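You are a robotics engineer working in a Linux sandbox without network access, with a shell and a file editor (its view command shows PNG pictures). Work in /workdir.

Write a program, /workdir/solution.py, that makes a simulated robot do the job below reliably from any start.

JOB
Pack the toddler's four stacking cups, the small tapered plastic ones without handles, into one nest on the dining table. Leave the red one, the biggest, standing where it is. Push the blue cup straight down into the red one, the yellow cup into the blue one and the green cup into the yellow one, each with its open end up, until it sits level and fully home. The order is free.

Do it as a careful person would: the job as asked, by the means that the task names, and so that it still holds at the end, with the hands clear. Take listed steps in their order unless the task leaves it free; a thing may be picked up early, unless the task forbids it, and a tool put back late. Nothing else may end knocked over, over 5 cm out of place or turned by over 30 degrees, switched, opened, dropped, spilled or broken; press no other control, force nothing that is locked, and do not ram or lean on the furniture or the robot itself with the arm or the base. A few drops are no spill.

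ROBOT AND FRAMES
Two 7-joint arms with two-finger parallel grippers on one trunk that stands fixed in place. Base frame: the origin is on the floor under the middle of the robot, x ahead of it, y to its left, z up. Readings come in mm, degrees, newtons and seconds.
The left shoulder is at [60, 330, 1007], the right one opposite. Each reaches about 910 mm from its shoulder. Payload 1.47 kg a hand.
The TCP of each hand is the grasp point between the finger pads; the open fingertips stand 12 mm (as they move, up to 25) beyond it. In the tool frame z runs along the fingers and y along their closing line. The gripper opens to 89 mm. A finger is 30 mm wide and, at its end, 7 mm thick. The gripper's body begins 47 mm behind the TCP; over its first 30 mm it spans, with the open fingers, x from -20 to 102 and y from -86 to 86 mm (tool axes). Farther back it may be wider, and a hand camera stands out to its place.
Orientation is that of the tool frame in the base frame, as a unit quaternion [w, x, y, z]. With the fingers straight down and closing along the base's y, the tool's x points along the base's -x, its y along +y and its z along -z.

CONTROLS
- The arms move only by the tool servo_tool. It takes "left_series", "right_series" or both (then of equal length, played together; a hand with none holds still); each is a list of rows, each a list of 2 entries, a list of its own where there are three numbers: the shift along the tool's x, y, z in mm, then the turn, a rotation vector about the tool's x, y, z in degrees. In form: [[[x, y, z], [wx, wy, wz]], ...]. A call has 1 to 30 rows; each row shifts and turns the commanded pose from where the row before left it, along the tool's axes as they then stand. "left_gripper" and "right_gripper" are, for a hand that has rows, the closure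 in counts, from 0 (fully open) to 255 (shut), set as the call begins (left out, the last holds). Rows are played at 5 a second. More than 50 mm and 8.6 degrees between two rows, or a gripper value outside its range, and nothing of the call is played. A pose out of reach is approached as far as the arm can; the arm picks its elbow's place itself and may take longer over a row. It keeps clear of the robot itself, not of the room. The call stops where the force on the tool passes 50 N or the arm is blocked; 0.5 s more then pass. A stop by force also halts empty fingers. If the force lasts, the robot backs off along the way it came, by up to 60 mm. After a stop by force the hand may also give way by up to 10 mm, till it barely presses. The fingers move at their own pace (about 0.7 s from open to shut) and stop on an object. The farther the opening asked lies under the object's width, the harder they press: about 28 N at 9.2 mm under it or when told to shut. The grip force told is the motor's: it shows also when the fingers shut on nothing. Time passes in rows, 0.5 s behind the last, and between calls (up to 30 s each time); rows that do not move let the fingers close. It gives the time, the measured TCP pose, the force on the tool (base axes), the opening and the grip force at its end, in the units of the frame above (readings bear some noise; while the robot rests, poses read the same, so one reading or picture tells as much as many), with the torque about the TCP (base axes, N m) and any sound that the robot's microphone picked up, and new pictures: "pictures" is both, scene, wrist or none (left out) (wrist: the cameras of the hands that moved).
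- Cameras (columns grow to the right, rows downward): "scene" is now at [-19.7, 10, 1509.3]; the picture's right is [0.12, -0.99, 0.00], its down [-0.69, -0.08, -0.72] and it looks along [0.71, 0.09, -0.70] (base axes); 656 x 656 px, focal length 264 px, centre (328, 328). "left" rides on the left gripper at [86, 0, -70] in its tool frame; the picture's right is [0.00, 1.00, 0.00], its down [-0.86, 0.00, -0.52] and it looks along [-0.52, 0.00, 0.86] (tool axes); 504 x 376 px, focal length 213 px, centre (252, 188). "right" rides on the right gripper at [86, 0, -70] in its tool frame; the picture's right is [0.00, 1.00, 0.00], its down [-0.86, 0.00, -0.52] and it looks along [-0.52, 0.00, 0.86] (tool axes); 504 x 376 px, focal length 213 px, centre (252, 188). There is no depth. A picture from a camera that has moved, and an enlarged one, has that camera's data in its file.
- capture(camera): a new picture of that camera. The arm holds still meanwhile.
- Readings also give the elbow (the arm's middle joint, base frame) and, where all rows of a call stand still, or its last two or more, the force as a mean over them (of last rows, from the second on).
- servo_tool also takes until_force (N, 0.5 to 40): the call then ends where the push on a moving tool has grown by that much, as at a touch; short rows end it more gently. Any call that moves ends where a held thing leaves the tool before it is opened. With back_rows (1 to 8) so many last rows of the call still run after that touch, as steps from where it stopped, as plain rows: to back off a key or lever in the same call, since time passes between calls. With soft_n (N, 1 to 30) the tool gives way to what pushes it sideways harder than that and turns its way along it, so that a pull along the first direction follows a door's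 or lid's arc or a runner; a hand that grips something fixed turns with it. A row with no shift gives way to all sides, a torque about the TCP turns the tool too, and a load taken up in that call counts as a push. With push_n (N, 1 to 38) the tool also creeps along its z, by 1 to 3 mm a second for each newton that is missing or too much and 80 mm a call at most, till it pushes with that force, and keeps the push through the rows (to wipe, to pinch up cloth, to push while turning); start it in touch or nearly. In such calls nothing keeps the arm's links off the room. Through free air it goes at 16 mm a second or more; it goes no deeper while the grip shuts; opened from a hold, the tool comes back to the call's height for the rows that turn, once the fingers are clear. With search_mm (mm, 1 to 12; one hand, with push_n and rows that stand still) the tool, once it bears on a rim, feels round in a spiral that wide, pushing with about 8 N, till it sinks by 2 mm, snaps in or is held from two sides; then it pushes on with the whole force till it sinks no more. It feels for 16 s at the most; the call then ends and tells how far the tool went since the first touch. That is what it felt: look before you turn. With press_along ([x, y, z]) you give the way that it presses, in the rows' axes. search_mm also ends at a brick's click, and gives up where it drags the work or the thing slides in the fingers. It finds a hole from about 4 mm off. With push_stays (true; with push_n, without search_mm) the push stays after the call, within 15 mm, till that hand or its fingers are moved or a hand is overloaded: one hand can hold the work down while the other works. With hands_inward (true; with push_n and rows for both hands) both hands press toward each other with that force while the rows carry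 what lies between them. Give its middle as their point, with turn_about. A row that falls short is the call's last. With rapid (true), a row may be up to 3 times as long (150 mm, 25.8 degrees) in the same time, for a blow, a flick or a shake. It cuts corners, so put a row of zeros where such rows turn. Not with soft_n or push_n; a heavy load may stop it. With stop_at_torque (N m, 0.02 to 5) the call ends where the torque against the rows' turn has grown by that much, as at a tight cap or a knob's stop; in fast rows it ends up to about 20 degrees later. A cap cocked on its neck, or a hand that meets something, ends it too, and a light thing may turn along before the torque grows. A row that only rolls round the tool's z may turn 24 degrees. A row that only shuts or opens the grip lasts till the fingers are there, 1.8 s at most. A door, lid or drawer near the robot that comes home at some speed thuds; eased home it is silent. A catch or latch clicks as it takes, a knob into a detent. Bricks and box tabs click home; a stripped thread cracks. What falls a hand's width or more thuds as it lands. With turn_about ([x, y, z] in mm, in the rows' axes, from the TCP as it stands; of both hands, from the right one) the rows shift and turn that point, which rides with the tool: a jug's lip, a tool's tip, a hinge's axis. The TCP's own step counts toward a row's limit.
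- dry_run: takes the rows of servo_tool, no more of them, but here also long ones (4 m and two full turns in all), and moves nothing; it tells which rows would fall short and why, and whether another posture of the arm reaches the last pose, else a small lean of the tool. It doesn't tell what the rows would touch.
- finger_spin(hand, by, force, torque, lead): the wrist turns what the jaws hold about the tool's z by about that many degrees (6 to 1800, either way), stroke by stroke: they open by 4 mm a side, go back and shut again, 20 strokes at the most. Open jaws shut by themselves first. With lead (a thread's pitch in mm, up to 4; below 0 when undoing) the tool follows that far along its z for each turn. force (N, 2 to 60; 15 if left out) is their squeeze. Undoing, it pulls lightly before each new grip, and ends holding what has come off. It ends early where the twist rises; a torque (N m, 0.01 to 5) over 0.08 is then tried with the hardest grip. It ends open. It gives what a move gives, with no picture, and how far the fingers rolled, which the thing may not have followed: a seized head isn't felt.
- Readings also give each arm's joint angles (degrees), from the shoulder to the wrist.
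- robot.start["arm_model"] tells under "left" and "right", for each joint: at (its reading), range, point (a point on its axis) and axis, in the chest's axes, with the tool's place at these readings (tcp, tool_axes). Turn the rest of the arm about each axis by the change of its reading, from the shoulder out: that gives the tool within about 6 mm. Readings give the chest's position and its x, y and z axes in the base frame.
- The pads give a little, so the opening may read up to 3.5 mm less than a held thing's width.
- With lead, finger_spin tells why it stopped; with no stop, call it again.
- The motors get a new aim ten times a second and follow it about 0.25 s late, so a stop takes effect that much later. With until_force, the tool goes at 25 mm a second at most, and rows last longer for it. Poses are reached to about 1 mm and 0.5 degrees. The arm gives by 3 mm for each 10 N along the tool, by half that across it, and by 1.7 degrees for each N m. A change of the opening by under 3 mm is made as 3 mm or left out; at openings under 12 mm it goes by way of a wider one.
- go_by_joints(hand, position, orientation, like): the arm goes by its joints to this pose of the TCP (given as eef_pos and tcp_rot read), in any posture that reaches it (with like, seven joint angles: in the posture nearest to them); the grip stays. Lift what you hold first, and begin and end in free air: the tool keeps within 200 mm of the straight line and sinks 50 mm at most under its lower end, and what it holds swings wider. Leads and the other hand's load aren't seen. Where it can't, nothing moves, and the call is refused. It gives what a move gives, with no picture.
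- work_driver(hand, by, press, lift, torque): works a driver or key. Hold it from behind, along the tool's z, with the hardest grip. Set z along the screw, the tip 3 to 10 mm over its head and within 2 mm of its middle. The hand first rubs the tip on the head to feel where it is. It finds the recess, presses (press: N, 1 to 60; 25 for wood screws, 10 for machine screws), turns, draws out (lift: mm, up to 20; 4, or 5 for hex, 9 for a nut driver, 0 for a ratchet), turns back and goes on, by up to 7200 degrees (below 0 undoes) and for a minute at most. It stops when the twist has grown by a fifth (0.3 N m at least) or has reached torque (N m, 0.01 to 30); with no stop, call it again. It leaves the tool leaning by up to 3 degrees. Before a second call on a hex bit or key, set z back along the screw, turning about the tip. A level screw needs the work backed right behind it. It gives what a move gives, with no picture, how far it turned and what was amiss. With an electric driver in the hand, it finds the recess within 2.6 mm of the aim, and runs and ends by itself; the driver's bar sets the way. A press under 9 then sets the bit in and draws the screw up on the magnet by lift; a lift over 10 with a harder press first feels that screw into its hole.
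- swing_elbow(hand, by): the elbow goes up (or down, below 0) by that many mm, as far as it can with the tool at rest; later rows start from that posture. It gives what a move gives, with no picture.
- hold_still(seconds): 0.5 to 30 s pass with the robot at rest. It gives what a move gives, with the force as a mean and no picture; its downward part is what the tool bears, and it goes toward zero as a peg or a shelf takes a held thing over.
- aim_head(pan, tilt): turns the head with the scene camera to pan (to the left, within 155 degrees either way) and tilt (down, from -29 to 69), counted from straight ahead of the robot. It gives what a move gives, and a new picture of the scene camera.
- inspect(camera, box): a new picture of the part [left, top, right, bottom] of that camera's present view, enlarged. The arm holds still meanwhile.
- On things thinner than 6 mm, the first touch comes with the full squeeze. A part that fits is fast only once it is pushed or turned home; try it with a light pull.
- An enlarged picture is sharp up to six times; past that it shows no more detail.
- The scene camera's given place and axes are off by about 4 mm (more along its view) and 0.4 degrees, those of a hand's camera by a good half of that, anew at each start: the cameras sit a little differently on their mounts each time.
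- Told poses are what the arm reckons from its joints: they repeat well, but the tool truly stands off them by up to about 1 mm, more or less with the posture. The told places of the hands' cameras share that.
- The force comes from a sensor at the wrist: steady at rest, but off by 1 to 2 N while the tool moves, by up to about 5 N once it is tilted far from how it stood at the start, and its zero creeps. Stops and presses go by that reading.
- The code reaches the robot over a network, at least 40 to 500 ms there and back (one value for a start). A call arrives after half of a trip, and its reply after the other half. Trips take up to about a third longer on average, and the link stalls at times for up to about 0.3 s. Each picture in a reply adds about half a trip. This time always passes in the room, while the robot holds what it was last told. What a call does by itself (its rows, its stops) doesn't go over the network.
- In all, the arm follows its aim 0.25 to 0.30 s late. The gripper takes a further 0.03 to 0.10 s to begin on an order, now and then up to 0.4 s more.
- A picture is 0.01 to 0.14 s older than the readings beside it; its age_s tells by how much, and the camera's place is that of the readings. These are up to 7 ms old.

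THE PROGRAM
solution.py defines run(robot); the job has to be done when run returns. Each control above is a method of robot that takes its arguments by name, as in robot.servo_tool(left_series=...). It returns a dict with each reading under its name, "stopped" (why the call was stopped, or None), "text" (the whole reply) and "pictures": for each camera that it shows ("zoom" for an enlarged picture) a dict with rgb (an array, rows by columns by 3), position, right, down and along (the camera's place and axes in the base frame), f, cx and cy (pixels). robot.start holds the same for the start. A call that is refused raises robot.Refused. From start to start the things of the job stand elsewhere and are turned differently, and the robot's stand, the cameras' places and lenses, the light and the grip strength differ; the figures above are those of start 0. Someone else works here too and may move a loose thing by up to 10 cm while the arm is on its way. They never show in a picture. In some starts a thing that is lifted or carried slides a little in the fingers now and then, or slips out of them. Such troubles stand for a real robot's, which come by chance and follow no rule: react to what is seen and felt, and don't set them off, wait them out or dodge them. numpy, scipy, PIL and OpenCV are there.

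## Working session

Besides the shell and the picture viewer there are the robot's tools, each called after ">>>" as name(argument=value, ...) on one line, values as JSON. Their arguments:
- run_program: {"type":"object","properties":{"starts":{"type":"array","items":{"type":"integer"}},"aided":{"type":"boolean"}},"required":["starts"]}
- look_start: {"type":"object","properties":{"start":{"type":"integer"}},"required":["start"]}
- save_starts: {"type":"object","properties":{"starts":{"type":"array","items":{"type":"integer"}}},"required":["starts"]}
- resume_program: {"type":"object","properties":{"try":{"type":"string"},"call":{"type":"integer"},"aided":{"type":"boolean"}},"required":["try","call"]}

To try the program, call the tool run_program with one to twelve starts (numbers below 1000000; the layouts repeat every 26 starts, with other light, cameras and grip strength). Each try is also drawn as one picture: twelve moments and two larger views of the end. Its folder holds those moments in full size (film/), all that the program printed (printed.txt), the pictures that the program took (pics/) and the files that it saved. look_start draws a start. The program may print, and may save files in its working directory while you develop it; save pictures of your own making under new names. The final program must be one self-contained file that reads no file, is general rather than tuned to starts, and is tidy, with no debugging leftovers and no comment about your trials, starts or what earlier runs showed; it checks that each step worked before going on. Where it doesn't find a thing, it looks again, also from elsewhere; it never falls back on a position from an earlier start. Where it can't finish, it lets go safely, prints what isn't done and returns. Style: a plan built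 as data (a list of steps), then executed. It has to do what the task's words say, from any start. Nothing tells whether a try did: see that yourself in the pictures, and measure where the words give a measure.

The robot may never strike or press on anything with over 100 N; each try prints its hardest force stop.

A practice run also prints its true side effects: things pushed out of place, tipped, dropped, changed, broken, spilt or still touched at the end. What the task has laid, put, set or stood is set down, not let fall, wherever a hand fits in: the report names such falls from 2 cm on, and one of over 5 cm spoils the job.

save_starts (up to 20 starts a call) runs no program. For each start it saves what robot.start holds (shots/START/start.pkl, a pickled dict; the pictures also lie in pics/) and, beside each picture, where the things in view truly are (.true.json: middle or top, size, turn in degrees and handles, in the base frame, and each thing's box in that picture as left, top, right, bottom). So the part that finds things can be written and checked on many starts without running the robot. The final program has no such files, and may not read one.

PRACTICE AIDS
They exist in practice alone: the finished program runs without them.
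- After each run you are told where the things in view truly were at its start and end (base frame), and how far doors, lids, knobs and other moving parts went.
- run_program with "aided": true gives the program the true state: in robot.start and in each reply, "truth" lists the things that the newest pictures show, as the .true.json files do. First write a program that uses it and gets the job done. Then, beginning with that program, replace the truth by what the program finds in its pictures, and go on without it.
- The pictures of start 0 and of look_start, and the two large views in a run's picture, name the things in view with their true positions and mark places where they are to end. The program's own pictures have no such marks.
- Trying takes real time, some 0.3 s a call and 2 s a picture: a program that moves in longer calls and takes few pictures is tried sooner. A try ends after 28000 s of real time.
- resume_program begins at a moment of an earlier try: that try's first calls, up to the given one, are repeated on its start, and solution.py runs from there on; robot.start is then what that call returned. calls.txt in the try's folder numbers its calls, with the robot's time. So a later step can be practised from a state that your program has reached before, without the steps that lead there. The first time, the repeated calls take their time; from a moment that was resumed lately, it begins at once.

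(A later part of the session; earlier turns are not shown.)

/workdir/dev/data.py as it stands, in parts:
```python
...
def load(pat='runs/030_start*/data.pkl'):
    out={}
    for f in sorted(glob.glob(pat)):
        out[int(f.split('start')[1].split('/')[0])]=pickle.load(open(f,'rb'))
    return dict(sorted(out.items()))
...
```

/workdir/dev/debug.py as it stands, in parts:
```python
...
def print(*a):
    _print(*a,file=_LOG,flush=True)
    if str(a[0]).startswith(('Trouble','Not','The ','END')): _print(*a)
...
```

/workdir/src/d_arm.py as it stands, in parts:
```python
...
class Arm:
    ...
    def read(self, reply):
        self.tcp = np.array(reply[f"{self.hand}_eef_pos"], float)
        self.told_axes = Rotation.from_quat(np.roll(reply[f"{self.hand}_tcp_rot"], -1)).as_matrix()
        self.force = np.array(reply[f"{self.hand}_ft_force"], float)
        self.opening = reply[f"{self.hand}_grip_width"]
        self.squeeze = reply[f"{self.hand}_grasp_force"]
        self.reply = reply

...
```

View /workdir/start0/pics/000_scene.png

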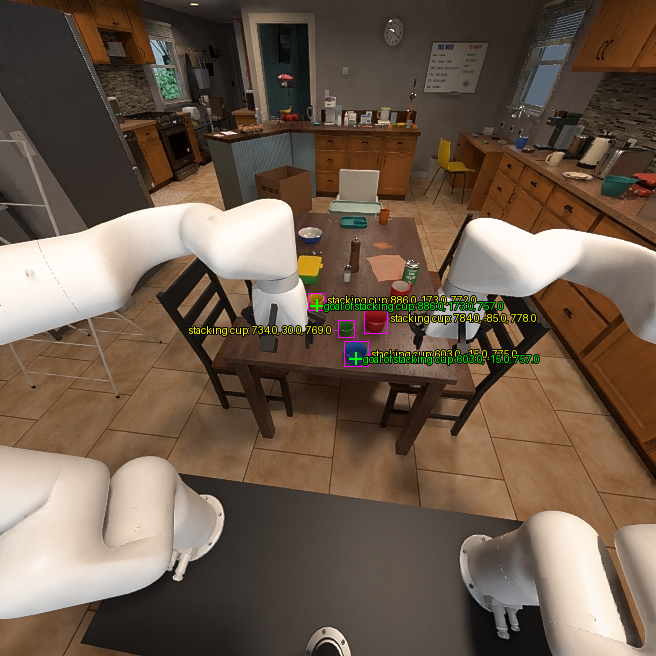

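```bash
cd /workdir && ls && cat src/a_head.py src/b_see.py src/c_cal.py
```

```text
__pycache__
dev
pics
runs
shots
solution.py
src
start0
"""Nest four stacking cups inside the red one, and press each of them home.

Lengths are in mm, angles in degrees, forces in N, all in the robot's base frame.
"""
from collections import namedtuple

import cv2
import numpy as np
from scipy.ndimage import gaussian_filter1d, map_coordinates
from scipy.optimize import least_squares
from scipy.spatial.transform import Rotation

# rim, foot: radii; seat: how far its foot stands over that of the next bigger cup when it
# is home; ride: how much higher it can hang when its facets bear on those of that cup.
Cup = namedtuple("Cup", "rim foot height seat ride slack")
CUPS = {
    "red": Cup(46, 38, 56, 0.0, 0.0, 0.0),
    "blue": Cup(41, 34, 50, 8.5, 7.5, 1.7),
    "yellow": Cup(36, 29.5, 44, 6.0, 7.0, 2.2),
    "green": Cup(31, 25, 38, 4.0, 3.0, 5.0),
}
TABLE = 750.0  # height of the table top
UP = np.array([0.0, 0.0, 1.0])


# ---------------------------------------------------------------------------- seeing

TINT_LIMIT = {"red": 0.52, "yellow": 0.42, "green": 0.12, "blue": 0.12}
ANGLES = np.linspace(0, 2 * np.pi, 48, endpoint=False)
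SPOKES = np.column_stack([np.cos(ANGLES), np.sin(ANGLES)])


def project(picture, points):
    """Pixel places (column, row) of points; a pixel's middle lies at whole numbers."""
    offset = np.asarray(points, float) - picture["position"]
    depth = np.maximum(offset @ picture["along"], 1.0)
    return np.stack([picture["cx"] - 0.5 + picture["f"] * (offset @ picture["right"]) / depth,
                     picture["cy"] - 0.5 + picture["f"] * (offset @ picture["down"]) / depth], -1)


def sample(image, pixels):
    """The image's values at these pixel places; nan outside the picture."""
    return map_coordinates(image, [pixels[..., 1], pixels[..., 0]], order=1, cval=np.nan)


def colour_map(picture, name):
    """How strongly each pixel shows this cup's colour, and a mask of those that do."""
    rgb = cv2.GaussianBlur(picture["rgb"].astype(np.float32), (0, 0), 0.7)
    r, g, b = rgb.transpose(2, 0, 1)
    excess = {"red": r - np.maximum(g, b), "yellow": np.minimum(r, g) - b,
              "green": g - np.maximum(r, b), "blue": b - np.maximum(r, g)}[name]
    return excess, (excess > TINT_LIMIT[name] * (rgb.max(2) + 12)).astype(np.float32)


def outline(picture, rings, places, spokes=SPOKES):
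    """The outermost pixel along each spoke of level rings (radius, height) over each place."""
    circle = np.column_stack([SPOKES, np.zeros(len(SPOKES))])
    shape = np.vstack([circle * radius + UP * (TABLE + height) for radius, height in rings])
    feet = np.column_stack([places, np.zeros(len(places))])
    pixels = project(picture, feet[:, None] + shape)
    outermost = (pixels @ spokes.T).argmax(1)
    return np.take_along_axis(pixels, outermost[..., None], 1)


def rough_place(picture, rings, mask, region):
    """The place in the region (two corners) where the rings' outline fits the mask best."""
    radius, height = rings[0]
    places = np.mgrid[region[0][0]:region[1][0]:4.0, region[0][1]:region[1][1]:4.0].reshape(2, -1).T
    middles = np.column_stack([places, np.full(len(places), TABLE + 0.7 * height)])
    scale = picture["f"] / np.maximum((middles - picture["position"]) @ picture["along"], 1.0)
    gaps = cv2.distanceTransform((mask == 0).astype(np.uint8), cv2.DIST_L2, 3)
    likely = sample(gaps, project(picture, middles)) < radius * scale
    if not likely.any():
        return None
    places, margin, spokes = places[likely], 3.5 * scale[likely, None, None], SPOKES[::2]
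    edges = outline(picture, rings, places, spokes)
    contrast = sample(mask, edges - margin * spokes) - sample(mask, edges + margin * spokes)
    return places[np.nan_to_num(contrast).sum(1).argmax()]


def edge_offsets(image, pixels, normals, reach):
    """How far along each normal the image falls most steeply, and how steeply."""
    steps = np.arange(-reach - 1, reach + 1.01, 0.5)
    profiles = sample(image, pixels[:, None] + steps[:, None] * normals[:, None])
    fall = np.nan_to_num(profiles[:, :-2] - profiles[:, 2:])
    peak = fall[:, 1:-1].argmax(1) + 1
    before, top, after = (fall[np.arange(len(fall)), peak + k] for k in (-1, 0, 1))
    shift = np.clip(0.5 * (after - before) / np.maximum(2 * top - before - after, 1e-6), -1, 1)
    return steps[peak + 1] + 0.5 * shift, top


def fit_rings(picture, name, rings, place):
    """The exact place of rings of this colour, and the share of their outline that is seen."""
    strength, mask = colour_map(picture, name)
    scale = picture["f"] / np.linalg.norm([*place, TABLE + rings[0][1]] - picture["position"])
    swell = 0.0
    for reach in (5 * scale + 1, 3 * scale + 1, 3):
        pixels = outline(picture, rings, place[None])[0]
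        pixels += SPOKES * edge_offsets(strength, pixels, SPOKES, reach)[0][:, None]
        inside = np.maximum(sample(mask, pixels - 1.5 * SPOKES), sample(mask, pixels - 3 * SPOKES))
        good = (inside > 0.5) & (sample(mask, pixels + 3 * SPOKES) < 0.5)

        def misfit(guess):
            gap = ((outline(picture, rings, guess[None, :2])[0] - pixels) * SPOKES).sum(1)
            return np.append((gap + guess[2] * scale)[good], guess[2])

        if good.sum() < 10:
            return None, 0.0
        fit = least_squares(misfit, [*place, swell], loss="cauchy", f_scale=0.5, diff_step=1e-4)
        place, swell = fit.x[:2], fit.x[2]
    borne_out = np.abs(fit.fun[:-1]) < max(1.0, scale)
    return place, borne_out.sum() / len(SPOKES) * (abs(swell) < max(2.5, 1 / scale))


def find_cup(picture, names, region):
    """Where the upright cup names[0], which holds the other names, stands in the region.

    Gives its place and the share of its outline that the picture bears out. Where the
    second cup's rim hides that outline, this rim serves instead.
    """
    outer = CUPS[names[0]]
    shapes = [[(outer.rim, outer.height), (outer.foot, 0)]]
    if len(names) > 1:
        inner = CUPS[names[1]]
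        shapes.append([(inner.rim, inner.height + inner.seat + inner.ride / 2)])
    whole = np.max([colour_map(picture, name)[1] for name in names], 0)
    whole = cv2.morphologyEx(whole, cv2.MORPH_CLOSE, np.ones((5, 5)))
    place = rough_place(picture, shapes[0], whole, region)
    best = None, 0.0
    for name, rings in zip(names, shapes):
        if place is not None and best[1] < 0.5:
            best = max(best, fit_rings(picture, name, rings, place), key=lambda fit: fit[1])
    return best




# Straight edges of the open finger on the tool's +y side, as its camera sees them against
# what lies beyond; they run round the finger's tip, in the tool's axes.
FINGER_EDGES = [((15, 51.3, -4), (15, 51.3, 7)), ((14.1, 50.6, 11), (14.1, 48, 11)),
                ((9, 44.6, 10.5), (-11, 44.6, 10.5)), ((-15, 44.7, 5), (-15, 44.7, -20))]


def mount_error(picture, tcp, axes):
    """How far a hand camera sits from its told place (tool axes), judged by the open fingers.

    Gives None where the picture doesn't show their edges clearly.
    """
    marks, normals = [], []
    for side in (1, -1):
        for edge in FINGER_EDGES:
            line = tcp + (np.linspace(*edge, 8) * [1, side, 1]) @ axes.T
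            du, dv = np.diff(project(picture, line[[0, -1]]), axis=0)[0]
            marks.append(line)
            normals.append(np.tile(side * np.array([-dv, du]) / np.hypot(du, dv), (8, 1)))
    marks, normals = np.vstack(marks), np.vstack(normals)
    light = cv2.GaussianBlur(picture["rgb"].max(2).astype(np.float32), (0, 0), 0.7)

    def seen(error):
        return project(picture, marks - (error @ axes.T)[..., None, :])

    errors = np.mgrid[-10:10.1, -10:10.1, -10:10.1].reshape(3, -1).T
    pixels = seen(errors)
    rise = sample(light, pixels + 1.5 * normals) - sample(light, pixels - 1.5 * normals)
    error = errors[np.clip(np.nan_to_num(rise), -25, 25).sum(1).argmax()]
    for _ in range(2):
        pixels = seen(error)
        offsets, steepness = edge_offsets(-light, pixels, normals, 2)
        pixels += offsets[:, None] * normals
        clear = steepness > 4
        if clear.mean() < 0.7:
            return None
        fit = least_squares(lambda e: ((seen(e) - pixels) * normals).sum(1)[clear], error,
                            loss="cauchy", f_scale=0.5)
        error = fit.x
    return error if np.sum(np.abs(fit.fun) < 1) > 0.7 * len(marks) else None
```

```bash
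cd /workdir && cat src/d_arm.py src/e_job.py
```

```text
# ---------------------------------------------------------------------------- the arms

SHOULDERS = {"left": np.array([60.0, 330.0, 1007.0]), "right": np.array([60.0, -330.0, 1007.0])}
PARKS = {"left": [330.0, 450.0, 1080.0], "right": [330.0, -450.0, 1080.0]}
PARK_JOINTS = [-10.0, 5.0, 20.0, 120.0, -5.0, 45.0, 5.0]
OPEN = 88.7  # the gripper's widest opening
REACH = 646.0  # the farthest that a wrist gets from its shoulder
TRAVEL = TABLE + 130  # TCP height at which the fingers and a held cup clear the other cups
STILL = [[0.0, 0.0, 0.0], [0.0, 0.0, 0.0]]


class Trouble(Exception):
    """Something didn't go as planned."""


def distance(a, b):
    """The level distance between two points."""
    return float(np.hypot(a[0] - b[0], a[1] - b[1]))


def tool_axes(heading, tilt):
    """Fingers down, leaning by tilt toward the heading, and closing across the heading."""
    return Rotation.from_euler("ZYZ", [heading, 180 - tilt, 180], degrees=True).as_matrix()


def fingertip(opening, x=-15.0):
    """A point between the fingers' ends, in the tool frame; x = -15 is lowest as they lean."""
    return np.array([x, 0.0, np.sqrt(55 ** 2 - (opening / 2 - 8.9) ** 2) - 30])


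def hand_points(opening):
    """Points on the outside of the fingers and the gripper's body, in the tool frame."""
    half, end = opening / 2, fingertip(opening)[2]
    sections = [(half + 7, end), (half + 10, end - 20), (half + 26, end - 40), (half + 42, -47)]
    fingers = [(x, side * y, z) for y, z in sections for x in (-17, 17) for side in (1, -1)]
    return np.array(fingers + [(-20, y, z) for y in range(-80, 81, 40) for z in (-47, -77)])


def stretch(hand, tcp, axes):
    """How far from the shoulder this pose needs the wrist."""
    wrist = tcp - 247 * axes[:, 2] - SHOULDERS[hand]
    along = wrist @ axes[:, 2]
    return np.hypot(along, np.linalg.norm(wrist - along * axes[:, 2]) - 76)


def inward(hand, point):
    """The level direction from a point to the shoulder."""
    return (SHOULDERS[hand] - point) * [1, 1, 0] / distance(SHOULDERS[hand], point)


class Arm:
    """One arm. It keeps track of its commanded pose (aim, axes) and checks every move."""

    def __init__(self, robot, hand):
        self.robot, self.hand = robot, hand
        self.mount_errors = []
        self.height_error = 0.0
        self.parked = False
        self.held = None
        self.read(robot.start)
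        self.aim, self.axes = self.tcp, self.told_axes

    def read(self, reply):
        self.tcp = np.array(reply[f"{self.hand}_eef_pos"], float)
        self.told_axes = Rotation.from_quat(np.roll(reply[f"{self.hand}_tcp_rot"], -1)).as_matrix()
        self.force = np.array(reply[f"{self.hand}_ft_force"], float)
        self.opening = reply[f"{self.hand}_grip_width"]
        self.squeeze = reply[f"{self.hand}_grasp_force"]
        self.reply = reply

    def rows_to(self, aim, axes, step):
        turn = Rotation.from_matrix(self.axes.T @ axes).as_rotvec()
        count = int(max(1, np.ceil(np.linalg.norm(aim - self.aim) / step),
                        np.ceil(np.degrees(np.linalg.norm(turn)) / 8)))
        shift = self.axes.T @ (aim - self.aim) / count
        return [[Rotation.from_rotvec(-k * turn / count).apply(shift).tolist(),
                 np.degrees(turn / count).tolist()] for k in range(count)]

    def move(self, aim, axes=None, opening=None, step=45, rest=0, give=8, **options):
        """Go straight to a pose and rest there for some rows; True if a touch ended the move."""
        aim, axes = np.array(aim, float), self.axes if axes is None else axes
        if aim[2] + (axes @ fingertip(self.opening))[2] < TABLE - give:
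            raise Trouble(f"the {self.hand} hand would meet the table")
        if opening is not None:
            options[f"{self.hand}_gripper"] = int(np.clip(round((OPEN - opening) / 0.349), 0, 255))
        rows = self.rows_to(aim, axes, step) + [STILL] * rest
        self.parked = False
        self.read(self.robot.servo_tool(**{f"{self.hand}_series": rows}, **options))
        stopped = self.reply["stopped"]
        if stopped and "as much as was asked" in stopped:
            self.aim = self.tcp
            return True
        if stopped and "left the tool" in stopped and not self.held:
            self.aim, self.axes = self.tcp, self.told_axes
            return self.move(aim, axes, step=step, rest=rest, give=give, **options)
        if stopped or "out of reach" in self.reply["text"] or np.linalg.norm(self.tcp - aim) > give:
            self.aim, self.axes = self.tcp, self.told_axes
            raise Trouble(f"the {self.hand} arm didn't arrive: {stopped or 'it fell short'}")
        self.aim, self.axes = aim, axes
        return False

    def set_fingers(self, opening):
        self.move(self.aim, opening=opening, rest=3)

    def lower(self, height, gently=False):
        """Go straight down to a height or to a touch; True if it touched."""
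        step, force = (2, 2) if gently else (10, 4)
        return self.move([*self.aim[:2], height], step=step, until_force=force)

    def rise(self, height=TRAVEL):
        if self.aim[2] < height - 1:
            self.move([*self.aim[:2], height])

    def press(self, push):
        """From a touch, press straight down with this force and ease off again.

        The arm bends outward under the load, so its aim goes a little inward.
        """
        start = self.aim
        self.move(start + 2 * UP, rest=2)
        way = 0.28 * inward(self.hand, start) - UP
        try:
            if not self.move(start + (4 + push) * way, step=1.3, give=60, until_force=push):
                raise Trouble("the push didn't reach its force")
        finally:
            self.move(start + 4 * UP, step=5, give=60)

    def picture(self):
        """The picture of the last move, with the camera's place corrected."""
        picture = dict(self.reply["pictures"][self.hand])
        if self.opening > OPEN - 1 and self.squeeze < 3 and len(self.mount_errors) < 5:
            error = mount_error(picture, self.tcp, self.told_axes)
            self.mount_errors += [] if error is None else [error]
        if self.mount_errors:
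            picture["position"] = picture["position"] + self.told_axes @ np.median(self.mount_errors, 0)
        return picture

    def park(self):
        """Go up and back beside the trunk, out of the head camera's view of the table."""
        if self.parked:
            return
        self.rise()
        aim, axes = np.array(PARKS[self.hand]), tool_axes(0, 20)
        if self.tcp[2] < TRAVEL + 60:
            self.move((self.aim + aim) / 2, give=20)
        self.read(self.robot.go_by_joints(
            hand=self.hand, position=aim.tolist(), like=PARK_JOINTS,
            orientation=np.roll(Rotation.from_matrix(axes).as_quat(), 1).tolist()))
        if self.reply["stopped"] or np.linalg.norm(self.tcp - aim) > 8:
            self.aim, self.axes = self.tcp, self.told_axes
            raise Trouble(f"the {self.hand} arm didn't get out of the way")
        self.aim, self.axes, self.parked = aim, axes, True


# ---------------------------------------------------------------------------- the job

FIELD = ((400, -400), (1050, 550))  # the part of the table where cups may stand
HEAD_VIEWS = [(5, 45), (20, 38), (-12, 52)]  # pan, tilt
LOOKOUTS = [("left", (660, 230, 980)), ("right", (660, -70, 980))]
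FLOOR = 4.0  # thickness of a cup's floor
FACET = 22.5  # the cups' facets repeat after this turn
FLOOR_PUSH, RIM_PUSH = 25.0, 10.0

Stance = namedtuple("Stance", "hand tilt headings")


def wrap(turn):
    return (turn + FACET / 2) % FACET - FACET / 2


def rim_height(name):
    return TABLE + CUPS[name].height


def grip_pose(name, place, foot, axes):
    """Where the TCP is when it holds a cup by the rim, with the cup's foot at that height."""
    rim = np.array([*place, foot + CUPS[name].height])
    return rim - axes @ (fingertip(2 * CUPS[name].rim, -4.5) - 11.5 * UP)


class Job:
    """What is known about the cups, and the steps that pack them."""

    def __init__(self, robot):
        self.robot = robot
        self.arms = {hand: Arm(robot, hand) for hand in SHOULDERS}
        self.arm = self.arms["left"]
        self.nests = {name: [name] for name in CUPS}  # each standing cup, with those in it
        self.places = {}  # of the standing cups
        self.gauged_by = {}  # the hand that felt a cup while it was empty
        self.set_heading = {}  # the hand's heading when it last let go of a cup
        self.seats = {}  # for each cup that is home, how far its foot is over the outer one's
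        self.overview = None

    # ---- finding

    def nest_of(self, name):
        return next(outer for outer, names in self.nests.items() if name in names)

    def sight(self, picture, outer, region, least=0.6):
        """Note where the picture shows this nest; False if it doesn't."""
        place, quality = find_cup(picture, self.nests[outer], region)
        if quality < (least if len(self.nests[outer]) == 1 else min(least, 0.4)):
            return False
        self.places[outer] = place
        return True

    def head_picture(self, pan, tilt):
        whole = self.robot.aim_head(pan=pan, tilt=tilt)["pictures"]["scene"]
        corners = project(whole, [(x, y, TABLE + 25) for x in (450, 1050) for y in (-300, 480)])
        corners = np.clip(corners, 0, whole["rgb"].shape[1::-1])
        box = [int(edge) for edge in (*corners.min(0), *corners.max(0))]
        self.overview = self.robot.inspect(camera="scene", box=box)["pictures"]["zoom"]
        return self.overview

    def views(self):
        """Pictures of the table: from the head, then from each hand."""
        for pan, tilt in HEAD_VIEWS:
            yield self.head_picture(pan, tilt)
        for hand, lookout in LOOKOUTS:
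            self.use(hand).move(lookout, tool_axes(0, 35), OPEN, rest=1, pictures="wrist")
            yield self.arm.picture()

    def survey(self):
        """Find every standing cup."""
        for arm in self.arms.values():
            arm.park()
        self.places = {}
        for picture in self.views():
            missing = [outer for outer in self.nests
                       if outer not in self.places and not self.sight(picture, outer, FIELD)]
            if not missing:
                return
        raise Trouble(f"no upright {' or '.join(missing)} cup in sight")

    def look(self, outer):
        """Find a nest in the hand's last picture, and its neighbours too; how far it moved."""
        picture, before = self.arm.picture(), self.places[outer]
        for other, place in self.places.items():
            if other not in (outer, self.arm.held) and distance(place, before) < 150:
                self.sight(picture, other, (place - 30, place + 30), 0.7)
        if not self.sight(picture, outer, (before - 140, before + 140), 0.25 if self.arm.held else 0.6):
            return None
        return distance(before, self.places[outer])

    # ---- reaching

    def use(self, hand):
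        """Make this hand the working one, with the other out of the way."""
        if hand != self.arm.hand:
            self.arm.park()
            self.arm = self.arms[hand]
        return self.arm

    def crowding(self, tcp, axes, opening):
        """How far the hand comes inside a margin round the cups other than the one under it."""
        points = tcp + hand_points(opening) @ axes.T
        return max([0.0] + [
            np.minimum(CUPS[name].rim + 10 - np.hypot(*(points[:, :2] - place).T),
                       rim_height(name) + 12 - points[:, 2]).max()
            for name, place in self.places.items()
            if name != self.arm.held and distance(place, tcp) > 30])

    def stance(self, sites, opening, tilts=range(10, 67, 2), prefer=None, only=None, swing=0):
        """The best hand and tilt, and a heading for each site (a TCP position); None if none."""
        choices = []
        for hand in [only] if only else SHOULDERS:
            for tilt in tilts:
                best = [self.heading(hand, tilt, np.array(site), opening, swing) for site in sites]
                if None not in best:
                    cost = tilt + sum(cost for cost, _ in best)
                    cost -= 15 * (hand == prefer) + 3 * (hand == self.arm.hand)
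                    choices.append((cost, Stance(hand, tilt, [heading for _, heading in best])))
        return min(choices)[1] if choices else None

    def heading(self, hand, tilt, site, opening, swing):
        """The cost and value of the best heading at a site; None if it is out of reach."""
        outward = np.degrees(np.arctan2(*(site - SHOULDERS[hand])[1::-1]))
        choices = []
        for aside in (0, 12, -12, 25, -25, 40, -40):
            need = max(stretch(hand, np.array([*site[:2], z]), tool_axes(outward + aside + turn, tilt))
                       for z in (site[2], TRAVEL) for turn in {-swing, swing})
            if need < REACH + 15:
                crowding = self.crowding(site, tool_axes(outward + aside, tilt), opening)
                strain = max(0.0, need - REACH + 14)
                choices.append((2 * crowding + 5 * strain + 0.1 * abs(aside), outward + aside))
            if not choices or crowding == 0:
                break
        if choices:
            cost, heading = min(choices)
            return cost + 0.02 * distance(site, SHOULDERS[hand]), heading
        return None

    def approach(self, outer, choose):
        """Hover over a nest, in the stance that choose() gives, till it is seen to stay put."""
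        stance, chosen_for = None, None
        for _ in range(8):
            place = self.places[outer]
            if stance is None or distance(place, chosen_for) > 4:
                stance, chosen_for = choose(), place
                if stance is None:
                    raise Trouble(f"the {outer} cup is out of reach")
            arm = self.use(stance.hand)
            close = distance(arm.aim, place) < 40
            if not close:
                arm.rise()
            axes = tool_axes(stance.headings[0], stance.tilt)
            hover = np.array([*place, rim_height(outer) + 55 if close else TRAVEL])
            hover += inward(arm.hand, hover) * max(0.0, stretch(arm.hand, hover, axes) - REACH + 4)
            arm.move(hover, axes, OPEN, rest=2, pictures="wrist")
            moved = self.look(outer)
            if moved is None:
                raise Trouble(f"the {outer} cup isn't where it was")
            if close and moved < 3:
                return stance
        raise Trouble(f"the {outer} cup keeps moving")

    # ---- carrying

    def check_hold(self):
        width = 2 * CUPS[self.arm.held].rim
        if self.arm.squeeze < 5 or not width - 8 < self.arm.opening < width + 3:
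            name, self.arm.held = self.arm.held, None
            raise Trouble(f"the {name} cup isn't in the fingers")

    def pick(self, name, goal):
        """Lift a cup by its rim, in a stance that also serves at the place goal() gives."""
        width, height = 2 * CUPS[name].rim, rim_height(name)
        opening = min(width + 14, OPEN)
        stance = self.approach(name, lambda: self.stance(
            [(*self.places[name], height), (*goal(), height + 10)], opening))
        arm = self.arm
        grip = grip_pose(name, self.places[name], TABLE, arm.axes)
        arm.move(grip + 30 * UP, opening=opening, rest=1)
        if arm.lower(grip[2]):
            raise Trouble(f"the fingers met something at the {name} cup")
        arm.set_fingers(width - 15)
        self.arm.held = name
        self.check_hold()
        arm.rise()
        self.check_hold()
        return stance

    def carry(self, aim, axes, **options):
        self.arm.move(aim, axes, step=25, **options)
        self.check_hold()

    def let_go(self):
        name, self.arm.held = self.arm.held, None
        self.arm.move(self.arm.aim + 0.5 * UP, opening=2 * CUPS[name].rim + 6.7, rest=3)

    def set_down(self, place, axes):
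        """Stand the held cup on the table."""
        name, arm = self.arm.held, self.arm
        grip = grip_pose(name, place, TABLE, axes)
        self.carry([*grip[:2], TRAVEL], axes)
        self.carry(grip + 65 * UP, axes)
        if arm.lower(grip[2] + 8) or not arm.lower(grip[2] - 6, gently=True):
            raise Trouble(f"no bare table under the {name} cup")
        self.let_go()
        self.places[name] = np.array(place)
        arm.rise()

    def free_spot(self):
        """The best bare spot on the table that both hands can work at upright."""
        spots = np.mgrid[610:661:10.0, -80:81:10.0].reshape(2, -1).T
        others = np.array([place for name, place in self.places.items() if name != "blue"])
        room = np.linalg.norm(spots[:, None] - others, axis=2).min(1)
        return spots[(np.minimum(room, 160) - 0.05 * np.abs(spots[:, 1])).argmax()]

    def bring_near(self, name):
        """Move a cup to where the hands can reach down into it, unless it stands there."""
        if name not in self.nests:
            return
        others = [place for other, place in self.places.items() if other != name]
        place = self.places[name]
        if self.floor_stance(place, 10) and all(
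                self.stance([(*place, rim_height(name)), (*other, rim_height(name))], OPEN, range(10, 57, 4))
                for other in others):
            return
        spot = self.free_spot()
        stance = self.pick(name, lambda: spot)
        self.set_down(spot, tool_axes(stance.headings[1], stance.tilt))

    def put_into(self, name, outer):
        """Lower a cup into the next bigger one till the fingers meet that one's rim."""
        if name not in self.nests:
            return
        nest = self.nest_of(outer)
        stance = self.pick(name, lambda: self.places[nest])
        arm, heading = self.arm, stance.headings[1]
        axes = tool_axes(heading, stance.tilt)
        back = np.array([np.cos(np.radians(heading)), np.sin(np.radians(heading))]) * 45
        for _ in range(5):
            self.carry([*(self.places[nest] - back), TRAVEL], axes, rest=2, pictures="wrist")
            moved = self.look(nest)
            if moved is None:
                raise Trouble(f"the {nest} cup isn't where it was")
            if moved < 3:
                break
        grip = grip_pose(name, self.places[nest], TABLE, axes)
        if stretch(arm.hand, grip, axes) > REACH:
            raise Trouble(f"the {nest} cup was moved out of reach")
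        self.carry([*grip[:2], TRAVEL], axes)
        on_rim = rim_height(nest) - (axes @ fingertip(arm.opening))[2]
        if arm.lower(on_rim + 5):
            raise Trouble(f"the {name} cup didn't go into the {outer} one")
        self.check_hold()
        if not arm.lower(on_rim - 5, gently=True):
            raise Trouble(f"the {outer} cup wasn't there to take the {name} one")
        self.let_go()
        self.nests[nest] += self.nests.pop(name)
        del self.places[name]
        self.set_heading[name] = heading
        arm.rise(rim_height(nest) + 55)

    # ---- seating

    def floor_stance(self, place, most_tilt, prefer=None):
        return self.stance([(*place, TABLE + 30)], 0, range(0, most_tilt + 1, 2), prefer)

    def fingers_over(self, name):
        """Bring the fingertips over a cup; the TCP height where they'd meet it on the table.

        They reach down to its floor; in the red cup, which may stand far off, they take its rim.
        """
        nest, cup = self.nest_of(name), CUPS[name]
        prefer = self.gauged_by.get(nest)
        if nest == "red":
            opening, level = 2 * cup.rim - 10, TABLE + cup.height
            stance = self.approach(nest, lambda: self.stance(
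                [(*self.places[nest], level + 5)], opening, prefer=prefer))
            point = fingertip(opening)
        else:
            opening, level = 0, TABLE + FLOOR
            stance = self.approach(nest, lambda: self.floor_stance(self.places[nest], 20, prefer))
            point = fingertip(opening, -0.3 * stance.tilt)
        arm = self.arm
        arm.move([*(self.places[nest] - (arm.axes @ point)[:2]), arm.aim[2]], opening=opening, rest=3)
        return level + arm.height_error - (arm.axes @ fingertip(opening))[2]

    def feel(self, name, level, spread):
        """Rest the fingertips on a cup that is up to spread over this level; how far it is."""
        arm, top = self.arm, level + spread + 3
        if arm.aim[2] > top + 3 and arm.lower(top) or not arm.lower(level - 4, gently=True):
            raise Trouble(f"the {name} cup wasn't felt where it should be")
        return arm.tcp[2] - level

    def gauge(self, name):
        """Feel an empty cup, to know exactly at what height the hand meets it."""
        if self.nests.get(name) == [name]:
            error = self.feel(name, self.fingers_over(name), 3)
            self.arm.height_error += error
            self.gauged_by[name] = self.arm.hand
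            self.arm.rise(rim_height(name) + 55)

    def twist(self, name, turn):
        """Take a cup by what sticks out of the outer one, turn it and set it back."""
        nest, width = self.nest_of(name), 2 * CUPS[name].rim
        stance = self.approach(nest, lambda: self.stance(
            [(*self.places[nest], rim_height(nest) + 12)], OPEN, range(20, 67, 2),
            self.gauged_by.get(nest), swing=17))
        arm, middle = self.arm, stance.headings[0] - turn / 2
        heading = middle + wrap(self.set_heading[name] - middle)
        over_rim = np.array([*self.places[nest], rim_height(nest) + arm.height_error + 0.7])
        before, after = tool_axes(heading, stance.tilt), tool_axes(heading + turn, stance.tilt)
        grip, release = (over_rim - axes @ fingertip(width - 3) for axes in (before, after))
        arm.move(grip + 20 * UP, before, width + 6.7, rest=2)
        if not arm.lower(grip[2], gently=True):
            arm.set_fingers(width - 9)
            if arm.squeeze > 5:
                arm.move(grip + 9 * UP, rest=7)
                arm.move(release + 9 * UP, after)
                arm.lower(release[2], gently=True)
                self.set_heading[name] = heading + turn
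            arm.set_fingers(width + 6.7)
        arm.rise(rim_height(nest) + 55)

    def push_home(self, name, outer):
        """Press a cup home; while it rides on the outer one's facets, turn it first."""
        if name in self.seats:
            return
        cup, nest = CUPS[name], self.nest_of(name)
        base = 0.0 if outer == nest else self.seats[outer]
        twists = np.arange(-FACET / 2, FACET / 2, 0.25)  # away from where the facets match
        expected = cup.seat + cup.ride * (1 - (1 - 2 * np.abs(twists) / FACET) ** 2)
        belief = np.ones(len(twists))
        for _ in range(10):
            home = self.fingers_over(name) + base + cup.seat
            proud = self.feel(name, home, cup.ride)
            print("seat", name, round(proud, 1))
            if proud < cup.slack:
                self.arm.press(RIM_PUSH if nest == "red" else FLOOR_PUSH)
                proud = self.feel(name, home, cup.ride)
                print("pressed", name, round(proud, 1))
            self.arm.rise(rim_height(nest) + 55)
            seat = cup.seat + proud
            if proud < cup.slack:
                self.seats[name] = seat
                return
            belief *= np.exp(-0.5 * ((expected - min(seat, expected.max())) / 0.8) ** 2) + 1e-3
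            turn = -twists[gaussian_filter1d(belief, 6, mode="wrap").argmax()]
            print("turn", turn)
            self.twist(name, turn)
            belief = gaussian_filter1d(np.roll(belief, round(turn / 0.25)), 6, mode="wrap")
        raise Trouble(f"the {name} cup won't go home")

    def recover(self):
        """Put back what the hand holds, open it and raise it."""
        arm = self.arm
        if self.arm.held:
            arm.rise()
            self.set_down(self.places[self.arm.held], arm.axes)
        arm.rise()


Step = namedtuple("Step", "action cups")
PLAN = [
    Step(Job.survey, ()),
    Step(Job.bring_near, ("blue",)),
    Step(Job.gauge, ("blue",)),
    Step(Job.put_into, ("yellow", "blue")),
    Step(Job.push_home, ("yellow", "blue")),
    Step(Job.put_into, ("green", "yellow")),
    Step(Job.push_home, ("green", "yellow")),
    Step(Job.gauge, ("red",)),
    Step(Job.put_into, ("blue", "red")),
    Step(Job.push_home, ("blue", "red")),
    Step(Job.survey, ()),
]


def run(robot):
    job = Job(robot)
    for _ in range(3):
        try:
            for step in PLAN:
                step.action(job, *step.cups)
            print("The four cups are nested and pressed home.")
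            return
        except Trouble as trouble:
            print(f"Trouble: {trouble}.")
            try:
                job.recover()
            except Trouble as trouble:
                print(f"Trouble: {trouble}.")
    print("Not done")
```

```bash
cd /workdir && cat dev/build.sh dev/debug.py dev/lg.sh dev/sum.py dev/seats.py dev/data.py dev/which.py; ls dev shots | head -80
```

```text
cd /workdir; cat src/*.py > solution.py; if [ "$1" != final ]; then cat dev/debug.py >> solution.py; fi; python3 -m py_compile solution.py


# ======== DEBUG WRAPPER
import sys as _sys, traceback as _tb, time as _time
import pickle as _pk
_LAST={}; _SEEN=[]
_LOG=open('log.txt','w'); _print=print
def print(*a):
    _print(*a,file=_LOG,flush=True)
    if str(a[0]).startswith(('Trouble','Not','The ','END')): _print(*a)
class _Proxy:
    def __init__(s, r): s._r=r; s.start=r.start; s.Refused=r.Refused; s.n=0
    def __getattr__(s, k):
        f=getattr(s._r,k)
        def call(**a):
            s.n+=1
            st=[x.name for x in _tb.extract_stack()[:-1] if x.name not in('<module>','run','_run_code','_run_module_as_main','move','_run','call','<lambda>','main','<listcomp>')]
            rep=f(**a)
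            h=a.get('hand') or ('left' if 'left_series' in a else 'right' if 'right_series' in a else None)
            o=f"{s.n} {k[:5]} {'.'.join(st[-4:])}"
            if h:
                o+=f" {h[0]} t{rep['time_s']} {rep[h+'_eef_pos']} F{rep[h+'_ft_force']} w{rep[h+'_grip_width']} g{rep[h+'_grasp_force']}"
                if k=='go_by_joints': o+=f" J{rep[h+'_joint angles']}"
                if rep['stopped']: o+=' TOUCH' if 'as much as was asked' in rep['stopped'] else ' STOP '+rep['stopped']
                ex=[x for x in rep['text'].split('\n') if x.strip() and not x.startswith(('left_','right_','time_s','chest','head','right joints allow','left joints allow')) and 'as much as was asked' not in x]
                if ex: o+=' '+str(ex)[:400]
            print(o)
            if rep.get('truth'):
                _LAST['truth']=rep['truth']
                T={{92:'red',82:'blue',72:'yellow',62:'green'}.get(int(round(max(t['size'])))):t for t in rep['truth'] if t['name']=='stacking cup'}
                print('     TRUE',' '.join(f"{str(n)[0]}{[round(v) for v in t['centre']]}y{int(t['yaw'])}"+(f"T{t['tilt']}" if t['tilt'] else '') for n,t in T.items()))
            return rep
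        return call
_run=run
_find=find_cup
def find_cup(picture,names,region):
    p,q=_find(picture,names,region); _SEEN.append((picture,list(names),region,_LAST.get('truth'),p,q)); print('     see',names,None if p is None else p.round(1),round(q,2)); return p,q
_stance=Job.stance
def run(robot):
    try: _run(_Proxy(robot))
    finally: _pk.dump(_SEEN,open('seen.pkl','wb'))
    print('END'+'')
#!/bin/sh
# lg.sh run from to : compact log
python3 - "$@" <<'PY'
import sys,re
run,a,b=sys.argv[1],int(sys.argv[2]),int(sys.argv[3])
n=0;last=None;out=[]
for l in open(f'/workdir/runs/{run}/log.txt'):
    l=l.rstrip()
    m=re.match(r'(\d+) ',l)
    if m: n=int(m.group(1))
    if not a<=n<=b: continue
    if 'TRUE' in l:
        items=re.findall(r'\w\[[^\]]*\]y-?\d+(?:T[\d.]+)?',l)
        ch=[i for i in items if last is None or i not in last]; last=items
        if ch: out[-1]+='  | '+' '.join(ch).replace(', ',',')
    elif m: out.append(l.replace('servo ','').replace(', ',',')[:135])
    else: out[-1]+='  '+l.strip().replace("'",'')
print('\n'.join(out))
PY
import sys,re,glob
for d in sorted(glob.glob(f'/workdir/runs/{sys.argv[1]}_start*'),key=lambda x:int(x.split('start')[1])):
    L=open(d+'/log.txt').read().split('\n')
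    ev=[];n=0
    for l in L:
        m=re.match(r'(\d+) ',l)
        if m: n=int(m.group(1))
        if l.startswith(('seat','pressed','turn')): ev.append(l.replace('seat ','').replace('pressed ','P').replace('yellow ','y').replace('green ','g').replace('blue ','b').replace('turn ','t'))
        if l.startswith(('Trouble','Not','Note')): ev.append(f'[{n} {l[:70]}]')
        if 'STOP' in l: ev.append(f'<{n} STOP>')
    T=[l for l in L if 'TRUE' in l]
    tl=[(k) for l in T for k in re.findall(r'(\w)\[[^\]]*\]y-?\d+T([\d.]+)',l)]
    mx={}
    for c,t in tl: mx[c]=max(mx.get(c,0),float(t))
    print(d.split('/')[-1],n,' '.join(ev),'| maxtilt',mx,'|',T[-1].strip()[5:].replace(', ',',') if T else '')
import sys,re,glob
OUT={'b':'r','y':'b','g':'y'}
rows=[]
for d in sorted(sum([glob.glob(f'/workdir/runs/{p}_start*') for p in sys.argv[1:]],[])):
    T={};turn=None;prev=None
    for l in open(d+'/log.txt'):
        if 'TRUE' in l:
            for c,xyz,y,t in re.findall(r'(\w)\[([^\]]*)\]y(-?\d+)(?:T([\d.]+))?',l): T[c]=([float(v) for v in xyz.split(',')],int(y),float(t or 0))
        if l.startswith('turn'): turn=float(l.split()[1])
        if l.startswith('seat'):
            c=l.split()[1][0]; rel=T[c][1]-T[OUT[c]][1]; th=(rel%22.5)-11.25
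            rows.append((c,d.split('/')[-1],th,float(l.split()[2]),T[c][2],turn,None if turn is None or prev is None else rel-prev)); prev=rel; turn=None
if __name__=='__main__':
  for c in 'byg':
    print(c,' '.join(f"{r[2]:.0f}:{r[3]}"+(f"T{r[4]:.0f}" if r[4]>1 else '') for r in sorted(rows,key=lambda r:abs(r[2])) if r[0]==c))
    print('  turns',' '.join(f"{r[5]:.0f}>{r[6]}" for r in rows if r[0]==c and r[6] is not None))
import pickle,glob,numpy as np,cv2
def load(pat='runs/030_start*/data.pkl'):
    out={}
    for f in sorted(glob.glob(pat)):
        out[int(f.split('start')[1].split('/')[0])]=pickle.load(open(f,'rb'))
    return dict(sorted(out.items()))
def grid(tiles,n,path):
    h=max(t.shape[0] for t in tiles); w=max(t.shape[1] for t in tiles)
    tiles=[np.pad(t,((0,h-t.shape[0]),(0,w-t.shape[1]),(0,0))) for t in tiles]
    while len(tiles)%n: tiles.append(tiles[0]*0)
    cv2.imwrite(path,np.vstack([np.hstack(tiles[k:k+n]) for k in range(0,len(tiles),n)])[...,::-1])
def cups(tr):
    return {{92:'red',82:'blue',72:'yellow',62:'green'}.get(int(round(max(t['size'])))):t for t in tr if t['name']=='stacking cup'}

import json
def loadpic(path):
    j=json.load(open(path.replace('.png','.json')))
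    p={k:(np.array(v,float) if isinstance(v,list) else v) for k,v in j.items()}
    p['rgb']=cv2.imread(path)[...,::-1].copy(); return p
_M={3: [407.0, 220.3, 1063.4], 8: [357.5, 159.9, 1121.5], 5: [427.6, 320.1, 1052.9], 9: [409.8, 215.5, 1047.2], 2: [444.0, 259.7, 1035.7], 11: [378.4, 266.6, 1118.2], 6: [422.7, 187.7, 1076.8], 7: [393.0, 244.7, 1114.0], 0: [362.7, 147.6, 1089.1], 10: [422.4, 189.0, 1060.0], 12: [413.6, 207.0, 1044.1], 4: [394.5, 241.9, 1045.8], 1: [432.7, 249.9, 1107.1]}
def which(robot):
    return min(_M,key=lambda k:np.linalg.norm(np.array(_M[k])-robot.start['left_eef_pos']))
dev:
E.pkl
build.sh
c1.py
data.py
debug.py
e1.py
e10.py
e11.py
e12.py
e2.py
e3.py
e4.py
e5.py
e6.py
e7.py
e8.py
e9.py
fing0.py
lg.sh
lib0.py
m1.png
m2.png
mont.py
pp.sh
prof.py
s1.py
s2.py
s3.py
s4.py
s5.py
s6.py
seats.py
seen.py
sum.py
t1.py
t2.py
t3.py
t4.py
t5.py
t6.py
t7.py
v.png
v2.png
which.py

shots:
0
1
10
11
12
2
3
4
5
6
7
8
9
```

```bash
cd /workdir && ls runs | tail -30 && ls runs/043_start29 && cat runs/043_start29/printed.txt | head -20; cat dev/seen.py; cat dev/s6.py | head -40; python3 - <<'E'
import json,glob
for s in range(13):
    f=sorted(glob.glob(f'/workdir/shots/{s}/pics/*scene*.true.json'))[0]
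    T=json.load(open(f))
    T=T if isinstance(T,list) else T.get('things',T)
    print(s,[(t['name'][:7],[round(v) for v in (t.get('centre') or t.get('top'))[:2]],round(t['size'][2])) for t in T if t['name']!='stacking cup' and 'table' not in t['name']])
E
```

```text
041_start0
041_start1
041_start2
041_start5
042_start0
042_start1
042_start2
042_start4
042_start5
042_start6
043_start26
043_start27
043_start28
043_start29
043_start30
043_start31
043_start32
043_start33
043_start34
043_start35
043_start36
043_start37
044_start1
044_start32
045_start32
046_start33
047_start29
047_start32
047_start33
047_start36
calls.txt
film
film.png
log.txt
pics
printed.txt
seen.pkl
solution.py
Trouble: the left arm didn't arrive: stopped in row 2 (left hand): the held thing left the tool; the commanded pose is now the measured one.
Trouble: the yellow cup isn't in the fingers.
Trouble: no upright yellow cup in sight.
Trouble: no upright yellow cup in sight.
Not done
END
import pickle,glob,sys,numpy as np,cv2
sys.path.insert(0,'/workdir/dev')
from data import grid,cups
def seen(pat):
    out=[]
    for f in sorted(glob.glob(pat)):
        for e in pickle.load(open(f,'rb')):
            T=cups(e[3] or [])
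            if e[1][0] in T: out.append((f.split('/')[-2],e[0],e[1],e[2],T,e[4],e[5]))
    return out
def tr():
    return {{92:'red',82:'blue',72:'yellow',62:'green'}.get(int(round(max(t['size'])))):t for t in _LAST['truth'] if t['name']=='stacking cup'}
def run(robot):
    r=_Proxy(robot); job=Job(r)
    job.survey()
    for i in range(12):
        name=['yellow','green','blue'][i%3]
        T=tr()
        if name not in T or T[name]['tilt']>5: continue
        job.places[name]=np.array(T[name]['centre'][:2])
        try:
            width, height = 2 * CUPS[name].rim, rim_height(name)
            opening = min(width + 14, OPEN)
            stance = job.approach(name, lambda: job.stance([(*job.places[name], height)], opening))
            arm = job.arm
            grip = grip_pose(name, job.places[name], TABLE, arm.axes)
            arm.move(grip + 30 * UP, opening=opening, rest=1)
            arm.lower(grip[2])
            arm.set_fingers(width - 15); arm.held=name
            t0=arm.reply['time_s']; ev=[]
            for k in range(8):
                try: arm.move(grip+UP*min(60,20*(k+1)),step=20)
                except Trouble: pass
                c=tr()[name]; ev.append(f"{arm.reply['time_s']-t0:.1f}s w{arm.opening} g{arm.squeeze} d{(np.array(c['centre'])-arm.tcp).round().astype(int).tolist()}T{c['tilt']}")
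                if arm.squeeze<3: break
            ds={e.split(' d')[1] for e in ev}
            Z=np.array([eval(d.split('T')[0])+[float(d.split('T')[1])] for d in ds])
            _print(i,name,'tilt',stance.tilt,'ok' if np.ptp(Z,axis=0).max()<2.5 else ev)
            if arm.squeeze>3:
                arm.lower(grip[2]+8); arm.lower(grip[2]-6,gently=True); job.let_go()
            arm.held=None
            arm.rise(); r.hold_still(seconds=1); job.head_picture(5,45)
        except Trouble as e:
            _print(i,name,e); job.arm.held=None; job.arm.rise()
0 []
1 []
2 []
3 []
4 []
5 []
6 []
7 []
8 []
9 []
10 []
11 []
12 []
```

```bash
cd /workdir && ls shots/0 shots/0/pics; python3 - <<'E'
import json,glob
f=sorted(glob.glob(f'/workdir/shots/3/pics/*scene*.true.json'))[0]
print(open(f).read()[:1500])
E
```

```text
shots/0:
pics
start.pkl

shots/0/pics:
000_left.json
000_left.png
000_left.true.json
000_right.json
000_right.png
000_right.true.json
000_scene.json
000_scene.png
000_scene.true.json
{"time_s": 0.0, "things": [{"name": "stacking cup", "centre": [894.0, 67.0, 775.0], "size": [82.0, 82.0, 50.0], "yaw": 37.0, "tilt": 0, "foot_top_z": [750.0, 800.0], "box": [397, 306, 417, 325]}, {"name": "stacking cup", "centre": [613.0, 217.0, 778.0], "size": [92.0, 92.0, 56.0], "yaw": -14.0, "tilt": 0, "foot_top_z": [750.0, 806.0], "box": [341, 334, 365, 360]}, {"name": "stacking cup", "centre": [924.0, 193.0, 772.0], "size": [72.0, 72.0, 44.0], "yaw": -75.0, "tilt": 0, "foot_top_z": [750.0, 794.0], "box": [373, 297, 389, 313]}, {"name": "stacking cup", "centre": [755.0, 167.0, 769.0], "size": [62.0, 62.0, 38.0], "yaw": 157.0, "tilt": 0, "foot_top_z": [750.0, 788.0], "box": [369, 322, 384, 337]}]}
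```

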